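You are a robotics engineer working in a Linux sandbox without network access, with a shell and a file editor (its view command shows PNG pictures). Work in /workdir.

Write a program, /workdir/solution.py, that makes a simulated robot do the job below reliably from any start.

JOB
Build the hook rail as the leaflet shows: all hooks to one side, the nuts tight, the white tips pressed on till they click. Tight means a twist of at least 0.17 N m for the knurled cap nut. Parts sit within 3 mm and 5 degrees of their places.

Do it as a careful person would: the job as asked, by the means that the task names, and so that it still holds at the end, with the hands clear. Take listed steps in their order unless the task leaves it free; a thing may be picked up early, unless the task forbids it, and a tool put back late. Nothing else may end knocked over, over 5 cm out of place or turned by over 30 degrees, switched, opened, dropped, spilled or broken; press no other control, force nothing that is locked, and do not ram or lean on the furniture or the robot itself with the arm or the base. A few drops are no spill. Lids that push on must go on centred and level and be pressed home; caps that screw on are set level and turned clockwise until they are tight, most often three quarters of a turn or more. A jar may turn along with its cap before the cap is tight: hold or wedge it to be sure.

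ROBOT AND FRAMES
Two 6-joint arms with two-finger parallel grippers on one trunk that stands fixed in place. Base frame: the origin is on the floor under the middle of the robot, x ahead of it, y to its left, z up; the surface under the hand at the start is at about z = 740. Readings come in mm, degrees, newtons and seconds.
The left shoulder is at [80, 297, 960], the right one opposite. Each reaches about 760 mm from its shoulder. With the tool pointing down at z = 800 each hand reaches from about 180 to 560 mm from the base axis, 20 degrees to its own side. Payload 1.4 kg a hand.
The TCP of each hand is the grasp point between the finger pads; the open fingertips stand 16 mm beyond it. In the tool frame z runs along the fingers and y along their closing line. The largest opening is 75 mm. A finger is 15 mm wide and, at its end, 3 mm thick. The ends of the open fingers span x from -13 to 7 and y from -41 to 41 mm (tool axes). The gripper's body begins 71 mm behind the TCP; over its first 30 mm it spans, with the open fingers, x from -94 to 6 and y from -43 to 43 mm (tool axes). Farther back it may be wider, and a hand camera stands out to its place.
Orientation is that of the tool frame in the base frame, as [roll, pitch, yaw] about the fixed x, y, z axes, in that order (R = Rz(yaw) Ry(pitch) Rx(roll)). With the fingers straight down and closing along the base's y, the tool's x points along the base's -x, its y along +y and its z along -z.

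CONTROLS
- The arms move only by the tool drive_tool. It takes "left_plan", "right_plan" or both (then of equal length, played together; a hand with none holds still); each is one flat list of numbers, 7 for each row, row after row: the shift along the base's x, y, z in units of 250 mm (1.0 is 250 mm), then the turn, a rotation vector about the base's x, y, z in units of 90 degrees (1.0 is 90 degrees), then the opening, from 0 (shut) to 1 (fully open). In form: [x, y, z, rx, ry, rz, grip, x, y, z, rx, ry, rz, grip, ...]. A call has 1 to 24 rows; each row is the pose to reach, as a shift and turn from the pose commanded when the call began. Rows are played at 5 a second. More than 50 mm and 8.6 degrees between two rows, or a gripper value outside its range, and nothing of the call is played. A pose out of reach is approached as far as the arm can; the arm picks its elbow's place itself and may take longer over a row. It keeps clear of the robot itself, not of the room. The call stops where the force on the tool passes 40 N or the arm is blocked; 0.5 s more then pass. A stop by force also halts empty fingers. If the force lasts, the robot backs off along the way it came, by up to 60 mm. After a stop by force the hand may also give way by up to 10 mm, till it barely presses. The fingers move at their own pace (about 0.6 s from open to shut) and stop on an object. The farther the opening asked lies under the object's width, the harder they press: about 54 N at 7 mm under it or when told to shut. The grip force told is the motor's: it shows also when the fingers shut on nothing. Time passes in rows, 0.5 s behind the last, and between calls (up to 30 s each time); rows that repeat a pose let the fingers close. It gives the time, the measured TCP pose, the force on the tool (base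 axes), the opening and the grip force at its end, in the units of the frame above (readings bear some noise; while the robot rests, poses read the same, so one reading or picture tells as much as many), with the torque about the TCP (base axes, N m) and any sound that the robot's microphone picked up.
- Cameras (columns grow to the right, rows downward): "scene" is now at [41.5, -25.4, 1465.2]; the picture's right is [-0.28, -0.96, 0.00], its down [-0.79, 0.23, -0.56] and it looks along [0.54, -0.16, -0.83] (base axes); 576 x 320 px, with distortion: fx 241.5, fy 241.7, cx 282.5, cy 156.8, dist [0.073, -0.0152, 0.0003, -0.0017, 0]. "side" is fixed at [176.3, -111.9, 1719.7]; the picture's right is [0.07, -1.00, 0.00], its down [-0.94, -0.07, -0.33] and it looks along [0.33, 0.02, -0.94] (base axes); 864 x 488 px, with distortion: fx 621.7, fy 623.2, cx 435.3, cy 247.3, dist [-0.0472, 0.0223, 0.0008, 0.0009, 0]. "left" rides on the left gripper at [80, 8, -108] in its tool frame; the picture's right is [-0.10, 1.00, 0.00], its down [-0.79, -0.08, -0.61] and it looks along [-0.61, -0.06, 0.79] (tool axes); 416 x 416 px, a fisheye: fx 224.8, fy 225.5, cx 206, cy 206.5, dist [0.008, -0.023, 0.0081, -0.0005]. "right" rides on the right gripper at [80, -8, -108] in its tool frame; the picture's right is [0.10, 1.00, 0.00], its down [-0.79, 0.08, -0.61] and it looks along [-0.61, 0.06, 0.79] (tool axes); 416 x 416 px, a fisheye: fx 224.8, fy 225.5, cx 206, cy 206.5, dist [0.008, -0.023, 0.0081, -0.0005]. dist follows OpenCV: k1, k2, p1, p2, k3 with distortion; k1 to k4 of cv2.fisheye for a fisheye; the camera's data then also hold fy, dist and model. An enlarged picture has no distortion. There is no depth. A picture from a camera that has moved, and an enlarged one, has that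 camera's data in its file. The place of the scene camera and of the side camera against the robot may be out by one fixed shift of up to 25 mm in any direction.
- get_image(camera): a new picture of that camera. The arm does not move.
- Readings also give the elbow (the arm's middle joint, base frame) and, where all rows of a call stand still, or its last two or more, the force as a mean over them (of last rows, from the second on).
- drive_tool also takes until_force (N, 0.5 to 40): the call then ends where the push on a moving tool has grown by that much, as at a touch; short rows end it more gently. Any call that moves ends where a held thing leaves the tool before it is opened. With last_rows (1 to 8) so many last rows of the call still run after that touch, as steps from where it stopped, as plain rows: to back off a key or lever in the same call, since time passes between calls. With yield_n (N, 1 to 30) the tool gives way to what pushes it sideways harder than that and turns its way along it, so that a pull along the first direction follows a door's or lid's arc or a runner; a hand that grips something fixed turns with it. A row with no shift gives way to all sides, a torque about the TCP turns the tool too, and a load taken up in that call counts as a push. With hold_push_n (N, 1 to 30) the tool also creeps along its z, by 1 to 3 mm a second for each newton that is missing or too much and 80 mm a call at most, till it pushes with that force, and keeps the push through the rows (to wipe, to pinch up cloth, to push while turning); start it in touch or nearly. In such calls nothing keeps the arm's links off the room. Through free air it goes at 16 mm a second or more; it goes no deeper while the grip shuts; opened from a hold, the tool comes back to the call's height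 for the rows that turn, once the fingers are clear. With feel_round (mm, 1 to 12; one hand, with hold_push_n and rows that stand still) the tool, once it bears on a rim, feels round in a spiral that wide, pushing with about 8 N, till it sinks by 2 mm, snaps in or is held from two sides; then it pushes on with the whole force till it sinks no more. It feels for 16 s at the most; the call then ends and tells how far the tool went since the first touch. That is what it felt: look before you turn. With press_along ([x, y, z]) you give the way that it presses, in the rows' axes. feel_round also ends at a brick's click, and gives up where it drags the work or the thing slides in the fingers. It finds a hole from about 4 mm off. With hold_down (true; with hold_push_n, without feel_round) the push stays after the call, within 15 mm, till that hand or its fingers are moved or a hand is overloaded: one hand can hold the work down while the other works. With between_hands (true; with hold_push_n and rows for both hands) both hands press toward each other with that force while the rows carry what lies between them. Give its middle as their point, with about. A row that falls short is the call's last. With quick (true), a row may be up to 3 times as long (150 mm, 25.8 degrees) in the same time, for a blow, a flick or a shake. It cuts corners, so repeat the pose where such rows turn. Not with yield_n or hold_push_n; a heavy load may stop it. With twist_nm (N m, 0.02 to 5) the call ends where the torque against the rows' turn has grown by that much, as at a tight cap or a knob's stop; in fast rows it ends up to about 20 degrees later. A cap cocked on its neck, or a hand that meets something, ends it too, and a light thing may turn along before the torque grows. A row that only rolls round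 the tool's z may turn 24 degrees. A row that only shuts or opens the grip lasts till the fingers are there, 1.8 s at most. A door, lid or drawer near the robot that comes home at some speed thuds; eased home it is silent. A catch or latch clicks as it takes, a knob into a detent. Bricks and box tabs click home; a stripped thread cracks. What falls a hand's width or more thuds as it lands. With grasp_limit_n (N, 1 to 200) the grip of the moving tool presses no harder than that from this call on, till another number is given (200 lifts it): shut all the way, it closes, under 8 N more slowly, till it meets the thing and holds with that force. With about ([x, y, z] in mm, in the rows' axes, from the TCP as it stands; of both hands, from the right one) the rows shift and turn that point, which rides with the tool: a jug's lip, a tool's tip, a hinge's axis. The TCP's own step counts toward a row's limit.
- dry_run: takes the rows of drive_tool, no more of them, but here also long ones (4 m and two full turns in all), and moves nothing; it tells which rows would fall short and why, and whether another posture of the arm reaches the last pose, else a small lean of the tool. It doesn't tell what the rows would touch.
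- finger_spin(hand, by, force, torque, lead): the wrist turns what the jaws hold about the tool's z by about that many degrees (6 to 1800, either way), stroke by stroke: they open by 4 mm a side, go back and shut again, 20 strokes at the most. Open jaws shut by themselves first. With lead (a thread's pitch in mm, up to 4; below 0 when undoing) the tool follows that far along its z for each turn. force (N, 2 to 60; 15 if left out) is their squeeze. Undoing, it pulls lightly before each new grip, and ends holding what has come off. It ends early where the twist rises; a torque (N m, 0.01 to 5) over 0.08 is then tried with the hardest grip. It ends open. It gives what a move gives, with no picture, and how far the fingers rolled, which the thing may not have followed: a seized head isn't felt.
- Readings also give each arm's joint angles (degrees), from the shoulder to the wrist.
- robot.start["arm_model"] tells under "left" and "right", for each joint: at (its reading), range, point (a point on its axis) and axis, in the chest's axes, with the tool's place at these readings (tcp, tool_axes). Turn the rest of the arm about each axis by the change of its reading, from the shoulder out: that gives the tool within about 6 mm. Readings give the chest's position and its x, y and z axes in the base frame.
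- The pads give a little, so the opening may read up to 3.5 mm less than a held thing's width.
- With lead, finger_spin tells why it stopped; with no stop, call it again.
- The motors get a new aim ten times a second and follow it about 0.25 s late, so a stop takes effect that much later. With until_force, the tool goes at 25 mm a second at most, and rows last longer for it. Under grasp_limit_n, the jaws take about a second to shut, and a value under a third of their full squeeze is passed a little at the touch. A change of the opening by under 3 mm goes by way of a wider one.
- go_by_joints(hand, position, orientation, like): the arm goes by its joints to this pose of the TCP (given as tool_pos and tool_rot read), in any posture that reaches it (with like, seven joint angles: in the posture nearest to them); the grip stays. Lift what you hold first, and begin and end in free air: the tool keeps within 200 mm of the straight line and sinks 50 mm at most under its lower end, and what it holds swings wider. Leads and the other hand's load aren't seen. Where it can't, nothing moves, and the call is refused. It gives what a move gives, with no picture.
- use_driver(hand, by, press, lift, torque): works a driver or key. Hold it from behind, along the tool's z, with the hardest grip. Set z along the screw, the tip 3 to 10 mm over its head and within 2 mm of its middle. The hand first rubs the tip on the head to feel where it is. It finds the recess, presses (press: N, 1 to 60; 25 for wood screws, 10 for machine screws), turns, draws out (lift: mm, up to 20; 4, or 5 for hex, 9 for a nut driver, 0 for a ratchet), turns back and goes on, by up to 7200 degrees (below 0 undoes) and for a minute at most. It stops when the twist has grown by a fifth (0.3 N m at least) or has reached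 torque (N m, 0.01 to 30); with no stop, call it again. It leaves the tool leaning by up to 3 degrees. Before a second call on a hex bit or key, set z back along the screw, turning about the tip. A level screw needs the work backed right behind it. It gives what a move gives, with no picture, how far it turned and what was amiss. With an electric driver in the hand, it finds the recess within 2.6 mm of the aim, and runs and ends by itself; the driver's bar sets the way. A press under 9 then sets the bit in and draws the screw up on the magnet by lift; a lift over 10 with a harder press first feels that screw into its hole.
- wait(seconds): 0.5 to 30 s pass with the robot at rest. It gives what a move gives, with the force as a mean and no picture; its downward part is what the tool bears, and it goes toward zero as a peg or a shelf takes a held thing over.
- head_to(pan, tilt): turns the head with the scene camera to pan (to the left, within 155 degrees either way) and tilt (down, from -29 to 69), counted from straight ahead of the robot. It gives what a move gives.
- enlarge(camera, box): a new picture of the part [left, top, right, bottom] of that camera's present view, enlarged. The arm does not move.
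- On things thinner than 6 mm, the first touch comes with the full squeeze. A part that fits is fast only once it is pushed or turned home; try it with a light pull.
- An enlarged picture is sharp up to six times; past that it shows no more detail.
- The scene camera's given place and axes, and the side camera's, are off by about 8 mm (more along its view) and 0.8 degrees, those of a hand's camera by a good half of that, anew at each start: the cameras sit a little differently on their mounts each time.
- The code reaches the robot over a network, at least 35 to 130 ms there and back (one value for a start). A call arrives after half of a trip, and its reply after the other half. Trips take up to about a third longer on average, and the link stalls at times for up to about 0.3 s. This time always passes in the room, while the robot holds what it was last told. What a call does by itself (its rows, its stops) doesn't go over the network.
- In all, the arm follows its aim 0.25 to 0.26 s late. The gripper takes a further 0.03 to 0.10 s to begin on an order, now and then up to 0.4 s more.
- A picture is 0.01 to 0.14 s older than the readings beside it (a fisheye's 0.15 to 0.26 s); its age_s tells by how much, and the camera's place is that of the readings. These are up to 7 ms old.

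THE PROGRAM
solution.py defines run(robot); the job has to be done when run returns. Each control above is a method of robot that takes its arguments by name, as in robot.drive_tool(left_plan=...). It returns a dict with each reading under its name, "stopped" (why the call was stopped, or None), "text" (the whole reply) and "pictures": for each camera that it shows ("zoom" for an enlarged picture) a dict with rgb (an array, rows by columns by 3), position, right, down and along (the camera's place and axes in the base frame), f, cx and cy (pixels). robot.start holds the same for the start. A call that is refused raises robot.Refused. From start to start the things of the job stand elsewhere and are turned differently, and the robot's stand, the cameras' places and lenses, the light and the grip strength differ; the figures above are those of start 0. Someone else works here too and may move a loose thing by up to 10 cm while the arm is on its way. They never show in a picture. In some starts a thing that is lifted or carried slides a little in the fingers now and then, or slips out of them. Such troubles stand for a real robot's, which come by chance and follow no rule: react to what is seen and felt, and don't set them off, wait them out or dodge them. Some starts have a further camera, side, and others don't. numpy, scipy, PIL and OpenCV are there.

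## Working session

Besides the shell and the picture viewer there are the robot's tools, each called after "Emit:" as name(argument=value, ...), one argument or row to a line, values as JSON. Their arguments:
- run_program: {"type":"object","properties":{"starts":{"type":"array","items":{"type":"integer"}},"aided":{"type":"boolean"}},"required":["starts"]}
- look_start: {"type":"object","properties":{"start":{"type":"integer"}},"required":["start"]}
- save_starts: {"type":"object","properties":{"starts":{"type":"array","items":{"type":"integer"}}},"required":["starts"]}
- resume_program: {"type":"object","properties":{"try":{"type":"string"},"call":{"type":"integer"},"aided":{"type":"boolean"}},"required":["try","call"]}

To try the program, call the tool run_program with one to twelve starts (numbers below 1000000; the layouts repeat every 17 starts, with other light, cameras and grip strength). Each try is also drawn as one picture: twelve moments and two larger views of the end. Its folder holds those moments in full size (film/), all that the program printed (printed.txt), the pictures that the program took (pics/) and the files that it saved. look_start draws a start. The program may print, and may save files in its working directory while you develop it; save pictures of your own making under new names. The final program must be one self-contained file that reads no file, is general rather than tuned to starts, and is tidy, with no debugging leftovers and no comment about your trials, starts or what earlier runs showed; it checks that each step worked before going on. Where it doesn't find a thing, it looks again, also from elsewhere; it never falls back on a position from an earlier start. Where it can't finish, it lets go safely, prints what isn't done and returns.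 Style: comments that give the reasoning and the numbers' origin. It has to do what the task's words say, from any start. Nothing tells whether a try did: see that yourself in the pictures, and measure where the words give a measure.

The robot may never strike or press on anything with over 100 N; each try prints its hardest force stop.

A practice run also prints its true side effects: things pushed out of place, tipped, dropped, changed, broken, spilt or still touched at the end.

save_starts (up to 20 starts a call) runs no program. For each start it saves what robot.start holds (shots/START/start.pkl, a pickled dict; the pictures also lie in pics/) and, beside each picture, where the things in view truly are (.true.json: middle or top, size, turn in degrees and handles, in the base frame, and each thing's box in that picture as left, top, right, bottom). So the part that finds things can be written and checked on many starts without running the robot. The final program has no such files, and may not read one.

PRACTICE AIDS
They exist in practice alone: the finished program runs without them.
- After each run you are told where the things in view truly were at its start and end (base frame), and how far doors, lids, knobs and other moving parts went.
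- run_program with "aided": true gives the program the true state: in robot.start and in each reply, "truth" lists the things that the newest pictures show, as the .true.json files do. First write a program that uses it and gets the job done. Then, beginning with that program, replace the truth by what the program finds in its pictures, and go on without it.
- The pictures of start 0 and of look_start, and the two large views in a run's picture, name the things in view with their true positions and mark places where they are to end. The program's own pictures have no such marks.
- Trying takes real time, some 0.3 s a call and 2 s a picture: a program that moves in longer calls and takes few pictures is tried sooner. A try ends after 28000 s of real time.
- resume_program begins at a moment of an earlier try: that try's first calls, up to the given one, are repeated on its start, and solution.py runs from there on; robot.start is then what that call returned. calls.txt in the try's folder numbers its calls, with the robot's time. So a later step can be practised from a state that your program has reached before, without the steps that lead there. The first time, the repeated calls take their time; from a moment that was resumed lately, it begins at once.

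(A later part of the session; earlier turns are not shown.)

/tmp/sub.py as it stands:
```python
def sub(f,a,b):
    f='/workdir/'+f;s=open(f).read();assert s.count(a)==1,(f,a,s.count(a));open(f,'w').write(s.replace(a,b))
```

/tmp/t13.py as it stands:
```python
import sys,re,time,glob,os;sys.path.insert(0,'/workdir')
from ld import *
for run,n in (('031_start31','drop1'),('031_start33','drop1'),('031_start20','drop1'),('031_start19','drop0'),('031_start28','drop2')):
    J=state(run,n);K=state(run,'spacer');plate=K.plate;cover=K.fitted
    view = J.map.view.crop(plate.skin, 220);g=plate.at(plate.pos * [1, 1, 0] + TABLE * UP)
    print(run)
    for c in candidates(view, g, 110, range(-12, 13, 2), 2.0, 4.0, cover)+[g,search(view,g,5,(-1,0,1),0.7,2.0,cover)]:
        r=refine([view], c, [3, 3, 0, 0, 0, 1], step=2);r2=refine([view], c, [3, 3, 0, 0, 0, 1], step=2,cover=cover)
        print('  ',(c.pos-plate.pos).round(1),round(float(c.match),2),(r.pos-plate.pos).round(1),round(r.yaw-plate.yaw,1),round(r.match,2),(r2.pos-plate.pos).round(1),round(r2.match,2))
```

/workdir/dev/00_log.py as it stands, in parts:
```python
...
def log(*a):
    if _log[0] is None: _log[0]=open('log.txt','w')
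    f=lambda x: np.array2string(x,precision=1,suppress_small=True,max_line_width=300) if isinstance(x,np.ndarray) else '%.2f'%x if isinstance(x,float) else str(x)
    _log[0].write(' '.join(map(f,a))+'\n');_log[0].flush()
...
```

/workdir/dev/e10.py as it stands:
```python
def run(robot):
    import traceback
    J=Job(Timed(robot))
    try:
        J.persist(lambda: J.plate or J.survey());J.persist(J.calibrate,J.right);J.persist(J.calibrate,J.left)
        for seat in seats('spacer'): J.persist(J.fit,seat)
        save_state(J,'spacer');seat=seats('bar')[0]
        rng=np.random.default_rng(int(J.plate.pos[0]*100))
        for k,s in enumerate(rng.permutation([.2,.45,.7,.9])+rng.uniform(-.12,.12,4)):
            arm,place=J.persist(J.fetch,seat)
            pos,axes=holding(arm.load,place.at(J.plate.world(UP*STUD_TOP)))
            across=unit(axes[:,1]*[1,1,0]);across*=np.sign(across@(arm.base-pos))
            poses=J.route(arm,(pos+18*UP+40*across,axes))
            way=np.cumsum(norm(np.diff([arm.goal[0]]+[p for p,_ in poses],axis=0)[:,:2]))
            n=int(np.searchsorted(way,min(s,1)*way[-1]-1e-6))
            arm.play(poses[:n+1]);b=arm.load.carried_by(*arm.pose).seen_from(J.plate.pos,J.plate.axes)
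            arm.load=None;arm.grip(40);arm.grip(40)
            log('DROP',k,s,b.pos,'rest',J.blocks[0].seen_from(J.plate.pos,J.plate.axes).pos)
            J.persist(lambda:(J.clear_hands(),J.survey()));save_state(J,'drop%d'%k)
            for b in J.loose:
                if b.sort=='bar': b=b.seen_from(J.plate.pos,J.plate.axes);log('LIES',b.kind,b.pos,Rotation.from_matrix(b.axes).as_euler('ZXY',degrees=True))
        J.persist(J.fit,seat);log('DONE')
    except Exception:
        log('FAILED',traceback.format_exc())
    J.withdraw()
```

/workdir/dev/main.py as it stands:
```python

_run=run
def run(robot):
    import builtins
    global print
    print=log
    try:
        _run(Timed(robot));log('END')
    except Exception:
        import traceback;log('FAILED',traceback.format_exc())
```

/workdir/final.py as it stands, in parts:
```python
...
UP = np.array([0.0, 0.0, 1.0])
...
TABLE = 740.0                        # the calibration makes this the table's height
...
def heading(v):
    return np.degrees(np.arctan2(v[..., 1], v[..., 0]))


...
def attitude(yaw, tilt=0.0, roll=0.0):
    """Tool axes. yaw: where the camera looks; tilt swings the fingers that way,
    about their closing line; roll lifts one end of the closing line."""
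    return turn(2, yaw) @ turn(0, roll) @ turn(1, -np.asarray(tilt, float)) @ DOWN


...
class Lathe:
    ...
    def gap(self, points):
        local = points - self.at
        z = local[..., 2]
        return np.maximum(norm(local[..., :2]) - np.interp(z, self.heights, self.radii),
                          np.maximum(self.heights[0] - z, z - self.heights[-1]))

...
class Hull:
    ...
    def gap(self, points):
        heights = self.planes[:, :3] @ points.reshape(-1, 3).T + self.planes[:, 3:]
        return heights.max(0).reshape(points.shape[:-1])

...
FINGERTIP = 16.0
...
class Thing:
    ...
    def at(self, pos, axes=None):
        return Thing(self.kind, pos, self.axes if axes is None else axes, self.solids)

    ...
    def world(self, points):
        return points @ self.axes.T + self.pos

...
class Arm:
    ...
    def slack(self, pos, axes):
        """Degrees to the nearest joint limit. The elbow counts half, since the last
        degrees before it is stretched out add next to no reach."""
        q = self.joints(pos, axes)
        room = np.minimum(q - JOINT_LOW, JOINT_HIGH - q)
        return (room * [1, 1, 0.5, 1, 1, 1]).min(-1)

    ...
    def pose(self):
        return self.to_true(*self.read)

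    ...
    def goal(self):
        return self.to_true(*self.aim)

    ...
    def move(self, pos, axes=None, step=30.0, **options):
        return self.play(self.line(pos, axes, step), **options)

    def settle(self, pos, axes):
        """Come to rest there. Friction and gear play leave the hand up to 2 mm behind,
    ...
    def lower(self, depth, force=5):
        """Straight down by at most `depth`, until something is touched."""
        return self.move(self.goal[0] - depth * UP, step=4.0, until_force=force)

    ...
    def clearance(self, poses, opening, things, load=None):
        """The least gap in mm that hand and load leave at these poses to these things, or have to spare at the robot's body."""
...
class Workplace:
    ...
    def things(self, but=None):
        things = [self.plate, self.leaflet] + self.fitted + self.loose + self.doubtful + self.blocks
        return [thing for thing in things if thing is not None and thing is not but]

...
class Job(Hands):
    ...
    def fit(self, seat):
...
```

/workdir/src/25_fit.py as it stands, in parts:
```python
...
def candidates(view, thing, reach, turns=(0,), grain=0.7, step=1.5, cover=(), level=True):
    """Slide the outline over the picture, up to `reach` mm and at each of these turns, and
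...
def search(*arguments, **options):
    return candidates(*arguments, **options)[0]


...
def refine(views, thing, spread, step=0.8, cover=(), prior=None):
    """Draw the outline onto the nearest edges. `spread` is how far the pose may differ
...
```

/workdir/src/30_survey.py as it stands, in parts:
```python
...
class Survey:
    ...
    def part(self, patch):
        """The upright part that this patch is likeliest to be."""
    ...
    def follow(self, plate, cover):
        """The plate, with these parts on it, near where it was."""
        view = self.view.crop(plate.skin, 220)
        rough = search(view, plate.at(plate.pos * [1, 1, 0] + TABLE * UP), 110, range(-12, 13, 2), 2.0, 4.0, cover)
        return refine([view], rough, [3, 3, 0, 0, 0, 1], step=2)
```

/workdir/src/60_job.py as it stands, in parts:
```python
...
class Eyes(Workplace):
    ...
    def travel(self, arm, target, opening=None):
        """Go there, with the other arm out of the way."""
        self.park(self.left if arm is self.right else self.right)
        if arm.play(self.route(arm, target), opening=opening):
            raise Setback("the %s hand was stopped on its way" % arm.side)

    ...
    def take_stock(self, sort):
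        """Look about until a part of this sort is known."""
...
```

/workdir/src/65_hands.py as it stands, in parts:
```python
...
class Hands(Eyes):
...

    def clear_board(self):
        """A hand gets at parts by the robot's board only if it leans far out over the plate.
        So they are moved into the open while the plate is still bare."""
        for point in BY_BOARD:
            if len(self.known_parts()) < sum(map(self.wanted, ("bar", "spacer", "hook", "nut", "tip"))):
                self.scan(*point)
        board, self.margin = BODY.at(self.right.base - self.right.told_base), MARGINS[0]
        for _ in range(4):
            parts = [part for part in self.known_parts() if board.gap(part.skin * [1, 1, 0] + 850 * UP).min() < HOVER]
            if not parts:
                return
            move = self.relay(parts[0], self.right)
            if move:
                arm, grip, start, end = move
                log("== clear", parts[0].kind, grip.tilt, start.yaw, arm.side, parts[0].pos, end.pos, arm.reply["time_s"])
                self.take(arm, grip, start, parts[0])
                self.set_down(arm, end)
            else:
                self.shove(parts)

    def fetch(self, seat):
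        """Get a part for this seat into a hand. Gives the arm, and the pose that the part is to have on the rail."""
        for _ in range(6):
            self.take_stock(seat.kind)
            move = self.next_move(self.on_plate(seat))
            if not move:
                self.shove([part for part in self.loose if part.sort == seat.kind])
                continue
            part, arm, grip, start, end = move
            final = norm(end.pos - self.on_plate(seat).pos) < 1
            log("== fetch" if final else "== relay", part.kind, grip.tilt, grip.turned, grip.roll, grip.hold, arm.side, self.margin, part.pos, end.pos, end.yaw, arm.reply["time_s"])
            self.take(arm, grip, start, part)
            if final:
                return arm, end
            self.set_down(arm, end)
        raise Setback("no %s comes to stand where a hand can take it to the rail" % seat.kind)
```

```bash
cd /workdir && python3 - <<'EOF'
from sub import sub
sub('src/30_survey.py','''        rough = search(view, plate.at(plate.pos * [1, 1, 0] + TABLE * UP), 110, range(-12, 13, 2), 2.0, 4.0, cover)
        return refine([view], rough, [3, 3, 0, 0, 0, 1], step=2)
''','''        guess = plate.at(plate.pos * [1, 1, 0] + TABLE * UP)
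        fits = [refine([view], rough, [3, 3, 0, 0, 0, 1], 2, cover)
                for rough in [guess] + candidates(view, guess, 110, range(-12, 13, 2), 2.0, 4.0, cover)]
        return max(fits, key=lambda fit: fit.match)
''')
sub('src/65_hands.py','''    def clear_board(self):''','''    def drag(self, bar):
        """A bar that has fallen against the plate's near edge leaves no room for a finger
        behind it. So the shut fingers press on it and draw it 30 mm toward the robot."""
        away, top = -self.plate.axes[:, 0], bar.world(3 * UP) + 3 * UP
        if (top - self.plate.pos) @ away < 25 or self.plate.gap(bar.skin).min() > 12:
            return
        for tilt, swing, arm in itertools.product((0, 15, 30), (0, 40, -40, 80, -80), (self.right, self.left)):
            axes = attitude(heading(top - arm.base) + swing, tilt)
            pos = top - axes @ [0, 0, FINGERTIP]
            end = (pos + 30 * away) * [1, 1, 0] + UP * (pos[2] - top[2] + TABLE + 1)     # 5 mm too low, which presses
            poses = [(pos + 25 * UP, axes), (pos, axes), (end, axes)]
            if min(arm.slack(*pose) for pose in poses) > 5 and arm.clearance(poses, 0, self.things(but=bar)) > 2:
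                self.travel(arm, poses[0], opening=0)
                arm.settle(*poses[0])
                self.loose.remove(bar)
                self.doubtful.append(bar)
                arm.lower(32)
                log("== drag", arm.side, tilt, swing, arm.pose[0] - pos, arm.force)
                arm.move(arm.goal[0] - 3 * UP)
                log("  pressed", arm.pose[0] - pos, arm.force)
                arm.move(end, step=4.0)
                log("  dragged", arm.pose[0] - end, arm.force)
                arm.move(end + 30 * UP)
                return

    def clear_board(self):''')
sub('src/65_hands.py','''        for _ in range(6):
            self.take_stock(seat.kind)
''','''        for bar in [part for part in self.loose if part.kind == "fallen bar"]:
            self.drag(bar)
        for _ in range(6):
            self.take_stock(seat.kind)
''')
s=open('dev/e10.py').read()
s=s.replace("rng.permutation([.2,.45,.7,.9])+rng.uniform(-.12,.12,4)","rng.permutation([.78,.9,1.])+rng.uniform(-.05,.05,3)")
open('dev/e11.py','w').write(s)
EOF
python3 /tmp/t13.py >/dev/null; ./build.sh dev/00_log.py dev/e11.py
```

```text
(no output)
```

Emit:
run_program(
  starts=[18,19,20,28,31,33],
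)

```text
start 18: the program ran to its end; ended at 2308 s after 983 calls; force stops 0; side effects: none; picture: runs/032_start18/film.png
truly, at the start (base frame, mm): wall plate middle [407.0, -201.0, 768.0], turned -89.0 degrees; face bar middle [483.0, -127.0, 757.0], turned -89.0 degrees; rail spacer middle [433.0, 20.0, 748.0], turned -17.0 degrees; rail hook middle [242.0, -442.0, 760.0], turned 63.0 degrees; rail spacer middle [548.0, -53.0, 748.0], turned -172.0 degrees; rail hook middle [492.0, -555.0, 760.0], turned -179.0 degrees; rail spacer middle [303.0, 52.0, 748.0], turned -90.0 degrees; rail hook middle [408.0, -443.0, 760.0], turned 168.0 degrees; rail spacer middle [470.0, 80.0, 748.0], turned 111.0 degrees; rail hook middle [239.0, -350.0, 760.0], turned -34.0 degrees; knurled cap nut middle [241.0, -71.0, 751.0], turned 38.0 degrees; hook tip middle [295.0, -113.0, 748.0], turned -74.0 degrees; knurled cap nut middle [600.0, 71.0, 751.0], turned -148.0 degrees; hook tip middle [190.0, -32.0, 748.0], turned -166.0 degrees; knurled cap nut middle [380.0, 220.0, 751.0], turned 11.0 degrees; hook tip middle [221.0, -525.0, 748.0], turned -110.0 degrees
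truly, at the end (base frame, mm):

start 19: the program ran to its end; ended at 2065 s after 989 calls; force stops 0; side effects: none; picture: runs/032_start19/film.png
truly, at the start (base frame, mm): wall plate middle [489.0, -133.0, 768.0], turned -85.0 degrees; face bar middle [580.0, -100.0, 757.0], turned -90.0 degrees; rail spacer middle [453.0, 232.0, 748.0], turned -14.0 degrees; rail hook middle [308.0, -235.0, 760.0], turned 92.0 degrees; rail spacer middle [415.0, 129.0, 748.0], turned -157.0 degrees; rail hook middle [604.0, -423.0, 760.0], turned -107.0 degrees; rail spacer middle [435.0, 181.0, 748.0], turned -90.0 degrees; rail hook middle [482.0, -371.0, 760.0], turned -39.0 degrees; rail spacer middle [634.0, 271.0, 748.0], turned 0.0 degrees; rail hook middle [344.0, -447.0, 760.0], turned -62.0 degrees; knurled cap nut middle [670.0, 86.0, 751.0], turned -3.0 degrees; hook tip middle [416.0, -113.0, 748.0], turned -19.0 degrees; knurled cap nut middle [390.0, -19.0, 751.0], turned 114.0 degrees; hook tip middle [281.0, -275.0, 748.0], turned 13.0 degrees; knurled cap nut middle [364.0, -179.0, 751.0], turned 126.0 degrees; hook tip middle [383.0, -75.0, 748.0], turned 69.0 degrees
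truly, at the end (base frame, mm): wall plate middle [489.0, -132.0, 768.0], turned -85.0 degrees; face bar middle [454.0, -132.0, 749.0], turned -85.0 degrees; rail spacer middle [494.0, -175.0, 756.0], turned -94.0 degrees; rail hook middle [308.0, -235.0, 760.0], turned 92.0 degrees; rail spacer middle [477.0, -5.0, 756.0], turned -169.0 degrees; rail hook middle [604.0, -423.0, 760.0], turned -107.0 degrees; rail spacer middle [485.0, -90.0, 756.0], turned -119.0 degrees; rail hook middle [482.0, -371.0, 760.0], turned -39.0 degrees; rail spacer middle [502.0, -259.0, 756.0], turned -96.0 degrees; rail hook middle [344.0, -447.0, 760.0], turned -62.0 degrees; knurled cap nut middle [670.0, 86.0, 751.0], turned -3.0 degrees; hook tip middle [312.0, -51.0, 748.0], turned 15.0 degrees; knurled cap nut middle [356.0, -330.0, 751.0], turned 69.0 degrees; hook tip middle [281.0, -275.0, 748.0], turned 13.0 degrees; knurled cap nut middle [364.0, -179.0, 751.0], turned 126.0 degrees; hook tip middle [354.0, -109.0, 748.0], turned 64.0 degrees

start 20: the program ran to its end; ended at 1216 s after 662 calls; force stops 0; side effects: none; picture: runs/032_start20/film.png
truly, at the start (base frame, mm): wall plate middle [430.0, -150.0, 768.0], turned -90.0 degrees; face bar middle [521.0, -100.0, 757.0], turned -89.0 degrees; rail spacer middle [334.0, -41.0, 748.0], turned -64.0 degrees; rail hook middle [279.0, -348.0, 760.0], turned 92.0 degrees; rail spacer middle [376.0, 166.0, 748.0], turned -37.0 degrees; rail hook middle [594.0, -368.0, 760.0], turned 31.0 degrees; rail spacer middle [340.0, 121.0, 748.0], turned 76.0 degrees; rail hook middle [373.0, -564.0, 760.0], turned 117.0 degrees; rail spacer middle [589.0, 28.0, 748.0], turned 107.0 degrees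; rail hook middle [557.0, -483.0, 760.0], turned -108.0 degrees; knurled cap nut middle [301.0, 61.0, 751.0], turned -91.0 degrees; hook tip middle [298.0, 118.0, 748.0], turned -134.0 degrees; knurled cap nut middle [548.0, 133.0, 751.0], turned 55.0 degrees; hook tip middle [230.0, -2.0, 748.0], turned 136.0 degrees; knurled cap nut middle [653.0, 90.0, 751.0], turned -38.0 degrees; hook tip middle [331.0, -103.0, 748.0], turned 135.0 degrees
truly, at the end (base frame, mm): wall plate middle [430.0, -150.0, 768.0], turned -90.0 degrees; face bar middle [431.0, -149.0, 767.0], turned -90.0 degrees; rail spacer middle [431.0, -22.0, 756.0], turned -95.0 degrees; rail hook middle [279.0, -348.0, 760.0], turned 92.0 degrees; rail spacer middle [430.0, -192.0, 756.0], turned -79.0 degrees; rail hook middle [594.0, -368.0, 760.0], turned 31.0 degrees; rail spacer middle [430.0, -107.0, 756.0], turned 126.0 degrees; rail hook middle [373.0, -564.0, 760.0], turned 117.0 degrees; rail spacer middle [431.0, -277.0, 756.0], turned 68.0 degrees; rail hook middle [557.0, -483.0, 760.0], turned -108.0 degrees; knurled cap nut middle [301.0, 61.0, 751.0], turned -91.0 degrees; hook tip middle [298.0, 118.0, 748.0], turned -134.0 degrees; knurled cap nut middle [548.0, 133.0, 751.0], turned 55.0 degrees; hook tip middle [230.0, -2.0, 748.0], turned 136.0 degrees; knurled cap nut middle [653.0, 90.0, 751.0], turned -38.0 degrees; hook tip middle [287.0, -71.0, 748.0], turned 165.0 degrees

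start 28: the program ran to its end; ended at 969 s after 477 calls; force stops 0; side effects: none; picture: runs/032_start28/film.png
truly, at the start (base frame, mm): wall plate middle [478.0, -206.0, 768.0], turned -85.0 degrees; face bar middle [596.0, -344.0, 757.0], turned -86.0 degrees; rail spacer middle [502.0, 39.0, 748.0], turned 81.0 degrees; rail hook middle [337.0, -361.0, 760.0], turned -131.0 degrees; rail spacer middle [335.0, 18.0, 748.0], turned 99.0 degrees; rail hook middle [415.0, -573.0, 760.0], turned -147.0 degrees; rail spacer middle [598.0, -78.0, 748.0], turned -176.0 degrees; rail hook middle [683.0, -593.0, 760.0], turned -154.0 degrees; rail spacer middle [591.0, -8.0, 748.0], turned 179.0 degrees; rail hook middle [346.0, -449.0, 760.0], turned 89.0 degrees; knurled cap nut middle [347.0, -215.0, 751.0], turned 135.0 degrees; hook tip middle [402.0, -116.0, 748.0], turned -57.0 degrees; knurled cap nut middle [333.0, -72.0, 751.0], turned -157.0 degrees; hook tip middle [284.0, -212.0, 748.0], turned 96.0 degrees; knurled cap nut middle [363.0, 137.0, 751.0], turned 88.0 degrees; hook tip middle [501.0, -425.0, 748.0], turned 177.0 degrees
truly, at the end (base frame, mm): wall plate middle [478.0, -206.0, 768.0], turned -85.0 degrees; face bar middle [435.0, -208.0, 747.0], turned -85.0 degrees; rail spacer middle [475.0, -164.0, 756.0], turned 56.0 degrees; rail hook middle [337.0, -361.0, 760.0], turned -131.0 degrees; rail spacer middle [467.0, -79.0, 756.0], turned 5.0 degrees; rail hook middle [415.0, -573.0, 760.0], turned -147.0 degrees; rail spacer middle [482.0, -248.0, 756.0], turned 165.0 degrees; rail hook middle [683.0, -593.0, 760.0], turned -154.0 degrees; rail spacer middle [491.0, -333.0, 756.0], turned 134.0 degrees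; rail hook middle [346.0, -449.0, 760.0], turned 89.0 degrees; knurled cap nut middle [347.0, -215.0, 751.0], turned 135.0 degrees; hook tip middle [301.0, 2.0, 748.0], turned -12.0 degrees; knurled cap nut middle [333.0, -72.0, 751.0], turned -157.0 degrees; hook tip middle [284.0, -212.0, 748.0], turned 96.0 degrees; knurled cap nut middle [363.0, 137.0, 751.0], turned 88.0 degrees; hook tip middle [501.0, -425.0, 748.0], turned 177.0 degrees

start 31: the program ran to its end; ended at 1225 s after 608 calls; force stops 0; side effects: none; picture: runs/032_start31/film.png
truly, at the start (base frame, mm): wall plate middle [463.0, -57.0, 768.0], turned -102.0 degrees; face bar middle [571.0, -100.0, 757.0], turned -91.0 degrees; rail spacer middle [628.0, -33.0, 748.0], turned 17.0 degrees; rail hook middle [685.0, -364.0, 760.0], turned 8.0 degrees; rail spacer middle [453.0, 155.0, 748.0], turned 111.0 degrees; rail hook middle [450.0, -442.0, 760.0], turned 129.0 degrees; rail spacer middle [282.0, -15.0, 748.0], turned -28.0 degrees; rail hook middle [500.0, -287.0, 760.0], turned -138.0 degrees; rail spacer middle [495.0, 227.0, 748.0], turned -118.0 degrees; rail hook middle [521.0, -535.0, 760.0], turned 120.0 degrees; knurled cap nut middle [541.0, 153.0, 751.0], turned -153.0 degrees; hook tip middle [412.0, -295.0, 748.0], turned 36.0 degrees; knurled cap nut middle [395.0, 144.0, 751.0], turned 90.0 degrees; hook tip middle [328.0, -157.0, 748.0], turned 130.0 degrees; knurled cap nut middle [617.0, 221.0, 751.0], turned -63.0 degrees; hook tip middle [310.0, -254.0, 748.0], turned -49.0 degrees
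truly, at the end (base frame, mm): wall plate middle [463.0, -57.0, 768.0], turned -102.0 degrees; face bar middle [424.0, -50.0, 748.0], turned -102.0 degrees; rail spacer middle [455.0, -99.0, 756.0], turned 36.0 degrees; rail hook middle [685.0, -364.0, 760.0], turned 8.0 degrees; rail spacer middle [472.0, -16.0, 756.0], turned 101.0 degrees; rail hook middle [450.0, -442.0, 760.0], turned 129.0 degrees; rail spacer middle [490.0, 67.0, 756.0], turned -72.0 degrees; rail hook middle [500.0, -287.0, 760.0], turned -138.0 degrees; rail spacer middle [437.0, -182.0, 756.0], turned 168.0 degrees; rail hook middle [521.0, -535.0, 760.0], turned 120.0 degrees; knurled cap nut middle [541.0, 153.0, 751.0], turned -153.0 degrees; hook tip middle [412.0, -295.0, 748.0], turned 36.0 degrees; knurled cap nut middle [327.0, -9.0, 751.0], turned 68.0 degrees; hook tip middle [328.0, -157.0, 748.0], turned 130.0 degrees; knurled cap nut middle [617.0, 221.0, 751.0], turned -63.0 degrees; hook tip middle [310.0, -254.0, 748.0], turned -49.0 degrees

start 33: the program ran to its end; ended at 1314 s after 680 calls; force stops 0; side effects: none; picture: runs/032_start33/film.png
truly, at the start (base frame, mm): wall plate middle [522.0, -158.0, 768.0], turned -88.0 degrees; face bar middle [607.0, -175.0, 757.0], turned -85.0 degrees; rail spacer middle [477.0, 238.0, 748.0], turned 174.0 degrees; rail hook middle [352.0, -236.0, 760.0], turned 130.0 degrees; rail spacer middle [341.0, 176.0, 748.0], turned -160.0 degrees; rail hook middle [490.0, -430.0, 760.0], turned 110.0 degrees; rail spacer middle [714.0, 210.0, 748.0], turned -114.0 degrees; rail hook middle [425.0, -212.0, 760.0], turned 172.0 degrees; rail spacer middle [598.0, 27.0, 748.0], turned -152.0 degrees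; rail hook middle [674.0, -583.0, 760.0], turned 11.0 degrees; knurled cap nut middle [351.0, 37.0, 751.0], turned -102.0 degrees; hook tip middle [556.0, 144.0, 748.0], turned -169.0 degrees; knurled cap nut middle [410.0, 52.0, 751.0], turned 91.0 degrees; hook tip middle [553.0, -355.0, 748.0], turned -25.0 degrees; knurled cap nut middle [530.0, 210.0, 751.0], turned 89.0 degrees; hook tip middle [359.0, -168.0, 748.0], turned -110.0 degrees
truly, at the end (base frame, mm): wall plate middle [522.0, -158.0, 768.0], turned -88.0 degrees; face bar middle [523.0, -157.0, 767.0], turned -88.0 degrees; rail spacer middle [524.0, -201.0, 756.0], turned 36.0 degrees; rail hook middle [352.0, -236.0, 760.0], turned 130.0 degrees; rail spacer middle [518.0, -31.0, 756.0], turned 172.0 degrees; rail hook middle [490.0, -430.0, 760.0], turned 110.0 degrees; rail spacer middle [526.0, -285.0, 756.0], turned 157.0 degrees; rail hook middle [358.0, -86.0, 760.0], turned -87.0 degrees; rail spacer middle [521.0, -116.0, 756.0], turned 154.0 degrees; rail hook middle [674.0, -583.0, 760.0], turned 11.0 degrees; knurled cap nut middle [351.0, 37.0, 751.0], turned -102.0 degrees; hook tip middle [556.0, 144.0, 748.0], turned -169.0 degrees; knurled cap nut middle [394.0, -324.0, 751.0], turned -35.0 degrees; hook tip middle [553.0, -355.0, 748.0], turned -25.0 degrees; knurled cap nut middle [530.0, 210.0, 751.0], turned 89.0 degrees; hook tip middle [359.0, -168.0, 748.0], turned -110.0 degrees
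```

```bash
cd /workdir; for d in runs/032_start*; do echo "== $d"; grep "DROP\|LIES\|drag\|pressed\|SETBACK\|DONE\|^FAILED\|== relay\|== fetch bar\|^fallen" $d/log.txt | cut -c1-130 | awk '!s[$0]++' | head -36; done
```

```text
== runs/032_start18
== fetch bar 0 90 0 bar right 2.50 [ 498.9 -119.3  754. ] [ 422.8 -192.7  762.6] 0.81 308.10
DROP 0 0.93 [-32.8   3.3  73.2] rest [77.1 72.4 15.4]
fallen bar [ 389.1 -188.2  747.5] [  0.8   0.1 -29.4] 0.95
LIES fallen bar [-33.7   5.    8.9] [ -0.    0.1 -29.4]
== drag right 0 0 [-1.2 -0.4  0.4] [ 1.7  0.2 -0.4]
  pressed [-1.4 -0.5 -0.7] [0.8 0.8 6.7]
  dragged [ 2.  -0.5  1.5] [-0.3 -0.4 -0.2]
fallen bar [ 388.5 -187.2  747. ] [  1.    0.1 -27.1] 0.95
== relay tip 0 0.00 0.00 tip right 1.30 [ 344.1 -251.   740. ] [280.  20. 740.] 60.81 371.60
SETBACK no hand can get at a fallen bar 428.80
fallen bar [ 388.1 -188.2  747.5] [  1.   -0.  -29.4] 0.95
== drag right 0 0 [-0.8  0.1  0.2] [0.9 1.2 0.2]
  pressed [-0.6 -0.4 -0.9] [-0.2 -0.9  5.9]
  dragged [ 2.  -1.   0.7] [-0.7 -0.9  2.1]
fallen bar [ 387.4 -189.   748. ] [  0.9  -0.1 -29.5] 0.95
== relay fallen bar 0 90 20 flat bar right 0.30 [ 387.4 -189.   748. ] [ 498.4 -119.3  757.9] 1.73 494.50
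SETBACK the fingers met something beside a fallen bar 545.30
fallen bar [ 388.1 -188.1  747.5] [  0.9  -0.1 -29.3] 0.96
== drag right 0 0 [-0.2  0.6 -0.2] [1.1 0.2 0.6]
  pressed [-0.4  0.4 -0.8] [-0.8  1.   4.5]
  dragged [ 1.6 -0.2  1.5] [ 0.  -1.3  1. ]
fallen bar [ 387.5 -188.   747.5] [  0.9   0.1 -29.3] 0.96
== relay fallen bar 10 90 20 flat bar right 0.30 [ 387.5 -188.   747.5] [ 498.4 -119.3  757.9] 1.73 591.30
SETBACK the fingers missed a fallen bar 644.70
fallen bar [ 380.1 -186.5  748. ] [  1.    0.4 -27.3] 0.88
== drag right 0 0 [-0.5  0.3 -3.1] [-0.6  0.   1.4]
  pressed [-0.6  0.3 -3.7] [-1.4 -1.2  5.5]
  dragged [21.1  0.7  4.9] [ 5.3 -1.  28.5]
fallen bar [ 379.8 -187.7  748. ] [  1.    0.4 -27.4] 0.91
== relay fallen bar 0 90 15 flat bar right 1.30 [ 379.8 -187.7  748. ] [ 498.4 -119.3  757.9] 1.73 697.60
== fetch bar 0 90 0 bar right 2.50 [ 497.6 -118.6  754. ] [ 422.8 -192.7  762.6] 0.81 773.50
DROP 1 0.97 [-42.5   0.9  72.6] rest [77.1 72.4 15.4]
fallen bar [ 371.4 -190.   744. ] [-0.5  1.   2.8] 0.84
LIES fallen bar [-51.4   3.5   5.4] [-1.3  1.   2.8]
== drag right 0 0 [-0.1  0.4 -5.2] [ 0.1 -0.1  0.9]
  pressed [-0.1 -0.2 -5.9] [-1.3 -1.  11. ]
== runs/032_start19
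== relay spacer 0 0.00 0.00 spacer left 2.50 [444.8 222.7 740. ] [300. -60. 740.] -55.38 160.60
== relay spacer 25 0.00 0.00 spacer left 2.50 [628.3 260.6 740. ] [300. -60. 740.] -55.33 276.20
== fetch bar 5 90 -12 bar right 2.50 [ 568.8 -112.1  754. ] [ 476.3 -143.8  763.4] 4.73 395.10
DROP 0 0.75 [-32.3   1.5  69.1] rest [94.9 24.  14.6]
fallen bar [ 443.  -143.4  748.5] [  3.5   0.1 -32.6] 0.86
LIES fallen bar [-33.2   3.1   9.1] [ -1.2   0.1 -32.6]
== drag right 0 0 [ 1.2  1.2 -1. ] [-0.5 -0.2  1.2]
  pressed [ 1.4  0.9 -1.7] [-1.5 -0.2  2.1]
  dragged [24.7  3.9  8.8] [ 4.2  0.2 16.3]
fallen bar [ 442.4 -143.7  748.5] [  3.6   0.1 -32.4] 0.87
== relay tip 0 0.00 0.00 tip right 1.30 [ 403.8 -123.1  740. ] [300. -60. 740.] 44.73 463.50
== relay nut 0 0.00 0.00 nut right 1.30 [378.8 -29.5 740. ] [ 340. -340.  740.] -5.27 521.50
== relay tip 0 0.00 0.00 tip right 1.30 [370.2 -85.3 740. ] [ 340. -120.  740.] 34.73 574.70
SETBACK no hand can get at a fallen bar 626.70
fallen bar [ 442.7 -143.5  748.5] [  3.6   0.1 -32.5] 0.86
== drag right 0 0 [ 1.   0.4 -0.7] [-1.5  0.   1.8]
  pressed [ 1.9  0.4 -2. ] [-0.6 -1.   3.2]
  dragged [23.8  3.5  8.1] [ 3.6 -0.2 19.4]
fallen bar [ 440.2 -143.   749. ] [  4.4   0.4 -32.5] 0.85
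SETBACK no hand can get at a fallen bar 708.30
fallen bar [ 439.9 -143.3  749. ] [  4.3   0.4 -32.3] 0.86
== drag right 0 0 [-0.5  0.2 -1.6] [-1.3 -0.2  0.5]
  pressed [-0.4  0.8 -2.2] [0.6 0.9 2.7]
  dragged [2.1 0.2 0.4] [ 0.  -0.2  0.5]
fallen bar [ 438.5 -143.3  749. ] [  4.8   0.4 -32.2] 0.84
SETBACK no hand can get at a fallen bar 787.60
fallen bar [ 438.7 -143.9  748. ] [  4.7   0.3 -30.2] 0.85
== drag right 0 0 [-0.   0.5 -0.9] [-1.8  0.   0.5]
  pressed [ 0.1  0.4 -1.4] [1.3 1.9 3.2]
  dragged [ 2.1 -0.7  0.4] [-0.5 -0.5  0.2]
fallen bar [ 432.2 -141.7  758.5] [  4.9   0.5 -32.3] 0.79
== relay fallen bar 0 90 5 bar right 0.30 [ 432.2 -141.7  758.5] [ 568.  -142.   757.9] -0.68 863.60
SETBACK the fingers missed a fallen bar 911.30
fallen bar [ 432.5 -141.6  758.5] [  4.9   0.4 -32.6] 0.80
== relay fallen bar 10 90 5 bar right 0.30 [ 432.5 -141.6  758.5] [ 568.3 -112.   757.9] -0.68 920.30
SETBACK the fingers missed a fallen bar 966.80
== runs/032_start20
SETBACK a spacer is not where it was 172.90
== fetch bar 0 90 0 bar right 2.50 [555.  -90.3 754. ] [ 463.7 -139.2  763.2] -0.30 360.80
DROP 0 0.74 [-12.9   9.8  69.9] rest [91.  49.4 14.8]
fallen bar [ 428.9 -130.1  746.5] [  1.8  -0.  -15.6] 0.84
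LIES fallen bar [-34.8   8.9   7.3] [  2.1  -0.  -15.6]
== drag right 0 40 [-0.6  0.1  0.3] [0.  0.  0.6]
  pressed [-0.5 -0.2 -0.6] [-1.2 -1.3  4.5]
  dragged [ 2.2 -1.8  0.8] [0.3 0.  0.8]
fallen bar [ 427.5 -132.2  746. ] [  1.3   0.1 -15.3] 0.84
== relay fallen bar 0 90 0 flat bar right 2.50 [ 427.5 -132.2  746. ] [554.5 -90.3 757.9] 1.40 428.40
== fetch bar 0 90 0 bar right 2.50 [552.3 -87.6 754. ] [ 463.7 -139.2  763.2] -0.30 482.50
DROP 1 0.86 [-31.6   5.4  71.3] rest [91.  49.4 14.8]
fallen bar [ 429.9 -132.7  748.5] [  0.3  -0.2 -31.4] 0.95
LIES fallen bar [-33.9   6.3   9.3] [  0.6  -0.2 -31.4]
== drag right 0 0 [-1.   0.3 -0.5] [0.4 0.2 1.4]
  pressed [-0.7  0.3 -1.3] [ 0.5 -0.8  5.1]
  dragged [ 0.9 -0.2  0.6] [ 0.  -0.4  1.1]
fallen bar [ 429.  -130.9  748. ] [  0.1   0.1 -30.8] 0.95
== relay fallen bar 0 90 20 flat bar right 0.30 [ 429.  -130.9  748. ] [ 555.2 -120.3  757.9] 1.40 559.60
SETBACK the fingers met something beside a fallen bar 610.20
fallen bar [ 429.3 -132.7  748. ] [  0.1   0.1 -31.8] 0.96
== drag right 0 40 [-0.2  0.9 -1.4] [0.7 1.  3.1]
  pressed [ 0.   0.5 -2. ] [-0.2  1.   4.4]
  dragged [ 0.8 -1.5 -0.4] [ 2.8  0.2 -0.6]
fallen bar [ 429.1 -134.7  748. ] [  0.1   0.2 -29.8] 0.96
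== relay fallen bar 10 90 20 flat bar right 0.30 [ 429.1 -134.7  748. ] [554.5 -90.3 757.9] 1.40 665.00
SETBACK the fingers missed a fallen bar 717.30
fallen bar [ 423.6 -132.4  757. ] [-1.  -0.7 89.9] 0.95
== drag right 0 0 [0.1 0.7 8.7] [-0.5 -0.3 -0.3]
  pressed [0.4 0.4 7.9] [-0.2  0.6  6. ]
  dragged [3.  0.3 3.6] [3.  0.6 9.7]
fallen bar [ 409.2 -132.1  742. ] [-0.3  0.7  0.6] 0.92
== relay tip 0 0.00 0.00 tip right 1.30 [363.9 -92.9 740. ] [320. -60. 740.] 49.70 768.70
SETBACK no hand can get at a fallen bar 826.70
fallen bar [ 409.5 -130.1  741.5] [-0.4  0.5  0.7] 0.91
== drag right 0 0 [-0.1  1.3 -2.4] [0.6 0.  2.4]
== runs/032_start28
== relay spacer 35 0.00 0.00 spacer right 2.50 [590.2  -8.5 740. ] [300.   0. 740.] 54.56 275.60
== fetch bar 0 90 -8 bar right 2.50 [ 599.5 -348.4  754. ] [ 478.9 -207.5  763.3] 5.15 333.90
DROP 0 1.01 [-42.2   0.3  72.2] rest [ 107.5 -151.1   14.7]
fallen bar [ 437.2 -209.7  748. ] [  5.6  -0.1 -30.2] 0.83
LIES fallen bar [-41.8   1.5   8.7] [  0.4  -0.1 -30.2]
== drag right 0 0 [-0.2 -0.2 -2.1] [-0.4 -0.5  0.5]
  pressed [-0.3 -0.2 -2.6] [-1.1 -0.2  2.4]
  dragged [6.5 0.2 2.6] [2.6 1.1 7.8]
fallen bar [ 437.9 -209.8  748. ] [  5.7  -0.1 -30. ] 0.84
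== relay tip 0 0.00 0.00 tip right 1.30 [ 400.2 -118.9  740. ] [300.   0. 740.] 55.15 401.10
SETBACK no hand can get at a fallen bar 458.80
fallen bar [ 436.7 -209.7  747.5] [  5.8  -0.1 -30.1] 0.83
== drag right 0 0 [-0.4  0.7 -1.7] [-0.2  0.4  0.8]
  pressed [-0.3  0.6 -2.8] [-2.5 -0.4  4.6]
  dragged [3.4 0.  0.9] [-0.7  0.1  1.7]
fallen bar [ 434.7 -209.5  748. ] [  6.    0.1 -30.1] 0.84
SETBACK no hand can get at a fallen bar 533.10
fallen bar [ 436.3 -209.9  747.5] [  6.    0.1 -30. ] 0.83
== drag right 0 0 [ 0.2  0.7 -1.8] [-0.3 -0.1  1.5]
  pressed [ 0.   0.9 -2.3] [0.1 0.3 2.9]
  dragged [5.2 0.6 2. ] [ 0.8 -0.9  2.5]
fallen bar [ 435.5 -209.8  748. ] [  6.    0.1 -30. ] 0.84
SETBACK no hand can get at a fallen bar 606.00
fallen bar [ 437.1 -209.9  748. ] [  5.8  -0.2 -30.1] 0.85
== drag right 0 0 [ 0.6  0.2 -2.1] [-0.1  0.4  0.3]
  pressed [ 0.3  0.7 -2.7] [-1.9  0.5  3.9]
  dragged [8.5 1.2 3.6] [2.8 0.6 9.3]
fallen bar [ 434.8 -210.   748. ] [  6.    0.2 -30. ] 0.86
SETBACK no hand can get at a fallen bar 679.50
fallen bar [ 433.4 -209.6  748. ] [  6.1   0.2 -30.1] 0.86
== drag right 0 0 [ 0.4  0.7 -3.2] [-1.   0.1  1.1]
  pressed [ 0.2  0.8 -3.7] [-0.2  0.6  5.5]
  dragged [9.2 1.3 2.7] [ 2.9  0.  11. ]
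fallen bar [ 434.3 -209.8  748. ] [  6.1   0.2 -30. ] 0.85
SETBACK no hand can get at a fallen bar 755.50
fallen bar [ 434.6 -210.1  747.5] [  6.    0.  -30.1] 0.85
== runs/032_start31
== relay spacer 40 0.00 0.00 spacer right 2.50 [643.4 -24.2 740. ] [360. -20. 740.] 47.63 251.00
== relay spacer 0 0.00 0.00 spacer left 2.50 [511.8 237.7 740. ] [320.  20. 740.] -52.42 208.90
== fetch bar 5 90 -12 bar right 2.50 [585.9 -90.9 754. ] [476.8 -48.1 763.7] -12.48 391.30
DROP 0 1.04 [-42.5  -1.6  70.3] rest [115.7 -18.2  14.3]
fallen bar [435.2 -40.2 745. ] [-13.2  -0.4 -13.1] 0.87
LIES fallen bar [-42.3  -1.2   5.3] [ -0.7  -0.4 -13.1]
== drag right 0 0 [0.  0.  0.3] [-0.6  0.7  2. ]
  pressed [-0.2  0.3 -0.2] [-0.3 -0.4  2.6]
  dragged [10.1 -0.7  4.3] [ 3.   0.2 10.1]
fallen bar [434.1 -39.5 745. ] [-13.1  -0.4 -13. ] 0.88
== relay fallen bar 0 90 0 flat bar right 2.50 [434.1 -39.5 745. ] [585.3 -90.9 757.9] -0.90 464.20
== fetch bar 5 90 -12 bar right 2.50 [583.6 -89.  754. ] [476.8 -48.1 763.7] -12.48 521.80
DROP 1 0.87 [-33.  -0.  70.] rest [115.7 -18.2  14.3]
fallen bar [444.2 -41.2 747.5] [-10.9   0.  -30.4] 0.92
LIES fallen bar [-33.3  -0.3   7.8] [  1.6   0.  -30.4]
== drag right 0 0 [-0.6 -0.1  0.1] [-0.1  0.   2.5]
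  pressed [-0.7  0.  -0.3] [ 0.  -0.7  2.6]
  dragged [ 6.7 -0.9  4.2] [2.4 1.7 8.9]
fallen bar [439.4 -40.3 748.5] [-12.1   0.3 -30.3] 0.93
== relay nut 0 0.00 0.00 nut left 1.30 [410.1 154.6 740. ] [340.   0. 740.] -52.48 352.10
SETBACK no hand can get at a fallen bar 612.20
fallen bar [434.1 -40.  758. ] [-12.1   0.3 -30.4] 0.89
== relay fallen bar 0 90 0 bar right 0.30 [434.1 -40.  758. ] [585.3 -90.9 757.9] -0.90 612.20
SETBACK the fingers missed a fallen bar 761.00
fallen bar [439.7 -39.8 747.5] [-12.2   0.1 -30.1] 0.94
== drag right 0 0 [ 0.1 -0.2 -1.2] [-0.2 -0.2  1.1]
  pressed [ 0.1  0.1 -2. ] [-0.3 -0.4  3.5]
  dragged [ 4.2 -0.8  1.5] [ 0.7 -0.7  0.8]
fallen bar [439.8 -40.3 747.5] [-12.2   0.1 -30.1] 0.91
SETBACK no hand can get at a fallen bar 822.50
fallen bar [440.1 -40.7 747.5] [-12.2  -0.  -30.2] 0.92
== drag right 0 0 [-0.3  0.4 -0.8] [-1.3 -1.6  1. ]
  pressed [ 0.1  0.2 -1.6] [-1.6 -0.4  3.6]
  dragged [ 8.5 -0.9  3.6] [1.6 1.3 8. ]
fallen bar [439.6 -40.3 747.5] [-12.3  -0.  -30.1] 0.91
SETBACK no hand can get at a fallen bar 903.90
== runs/032_start33
== relay spacer 40 0.00 0.00 spacer right 2.50 [602.3  31.8 740. ] [400. -80. 740.] 31.57 214.60
== relay spacer 0 0.00 0.00 spacer left 2.50 [479.4 239.7 740. ] [360. -40. 740.] -48.51 165.20
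== relay spacer 48 0.00 0.00 spacer left 2.50 [714.  213.3 740. ] [400. -80. 740.] -48.53 315.30
== fetch bar 0 90 -12 bar right 2.50 [ 615.2 -170.9  754. ] [ 529.9 -153.5  763.8] 1.46 460.90
DROP 0 0.75 [-31.8   1.   68.6] rest [ 84.9 -19.6  14.2]
fallen bar [ 487.9 -150.7  759. ] [  3.6  -0.1 -18. ] 0.81
LIES fallen bar [-20.7  -1.7  19.2] [  0.3  -0.1 -18. ]
== relay fallen bar 0 90 0 bar right 2.50 [ 487.9 -150.7  759. ] [ 614.7 -170.9  757.9] 5.57 493.80
SETBACK a fallen bar is not where it was 519.00
fallen bar [ 495.3 -153.8  746. ] [  3.8   0.  -17.6] 0.87
== drag right 0 0 [-0.1  0.2  2.6] [-0.9 -0.5  0.4]
  pressed [-0.5  0.5  1.8] [-0.5  0.7  3.9]
  dragged [-0.1 -0.9 -1.3] [ 4.2 -0.3  2.2]
fallen bar [ 493.4 -154.3  745.5] [  3.5   0.1 -17.4] 0.89
== relay fallen bar -10 90 0 flat bar right 0.30 [ 493.4 -154.3  745.5] [ 614.7 -170.9  757.9] 5.57 566.70
== fetch bar 0 90 -12 bar right 2.50 [ 611.4 -166.9  754. ] [ 529.3 -154.3  763.8] 2.97 638.90
DROP 1 0.93 [-43.8  -0.4  70.5] rest [ 85.  -20.9  14.2]
fallen bar [ 478.8 -157.4  741.5] [4.7 0.4 0.7] 0.91
LIES fallen bar [-50.5  -0.4   1.7] [1.8 0.4 0.7]
== drag right 0 0 [-1.7 -0.2 -2.3] [2.7 1.8 2.1]
  pressed [-1.4 -1.  -2.8] [2.4 1.1 6.6]
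  dragged [15.8  1.3  3.7] [ 4.4  0.1 10.6]
fallen bar [ 472.9 -158.   741. ] [5.2 0.4 0.8] 0.93
== relay fallen bar 20 90 0 flat bar right 2.50 [ 472.9 -158.   741. ] [ 614.7 -170.9  757.9] 5.57 728.70
== fetch bar 0 90 -12 bar right 2.50 [ 611.3 -170.8  754. ] [ 529.3 -154.3  763.8] 2.97 803.00
DROP 2 0.98 [-42.7  -0.4  73. ] rest [ 85.  -20.9  14.2]
fallen bar [ 480.4 -157.4  741. ] [3.7 0.1 2.4] 0.85
LIES fallen bar [-49.   -0.5   1.2] [0.7 0.1 2.4]
== drag right 0 0 [ 0.4  0.7 -1.6] [-0.2  0.2  1.1]
  pressed [ 0.3  0.7 -1.9] [ 0.8 -1.2  3.8]
  dragged [19.8  2.9  3.6] [ 6.6  1.2 10.2]
fallen bar [ 477.4 -158.7  741.5] [3.8 0.4 0.7] 0.94
== relay hook 0 195 0.00 hook right 1.30 [ 430.9 -224.7  740. ] [380. -80. 740.] -177.03 892.40
== relay nut 0 0.00 0.00 nut right 1.30 [414.1  55.2 740. ] [ 400. -320.  740.] -7.03 955.50
SETBACK no hand can get at a fallen bar 1012.50
fallen bar [ 477.4 -159.   741.5] [3.9 0.5 0.7] 0.95
```

```bash
cd /workdir && python3 - <<'EOF'
import re
s=open('src/65_hands.py').read()
a=s.index('    def drag(self, bar):');b=s.index('    def clear_board(self):')
s=s[:a]+s[b:]
s=s.replace('''        for bar in [part for part in self.loose if part.kind == "fallen bar"]:
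            self.drag(bar)
''','')
open('src/65_hands.py','w').write(s)
EOF
python3 strip.py; ./build.sh dev/00_log.py dev/main.py; rm -rf src_033; cp -r src src_033
```

```text
undefined set()
unused defs set() imports set() names {'attempts'}
unused attrs {'moment', 'roll'}
unused in candidates {'total'}
unused in patches {'count'}
unused in edges {'eye'}
unused in look_along {'but'}
2185 lines; over 125: [1070, 1162, 1211, 1310, 1461, 1820, 1885, 1923, 2018, 2019] over 120: 21
```

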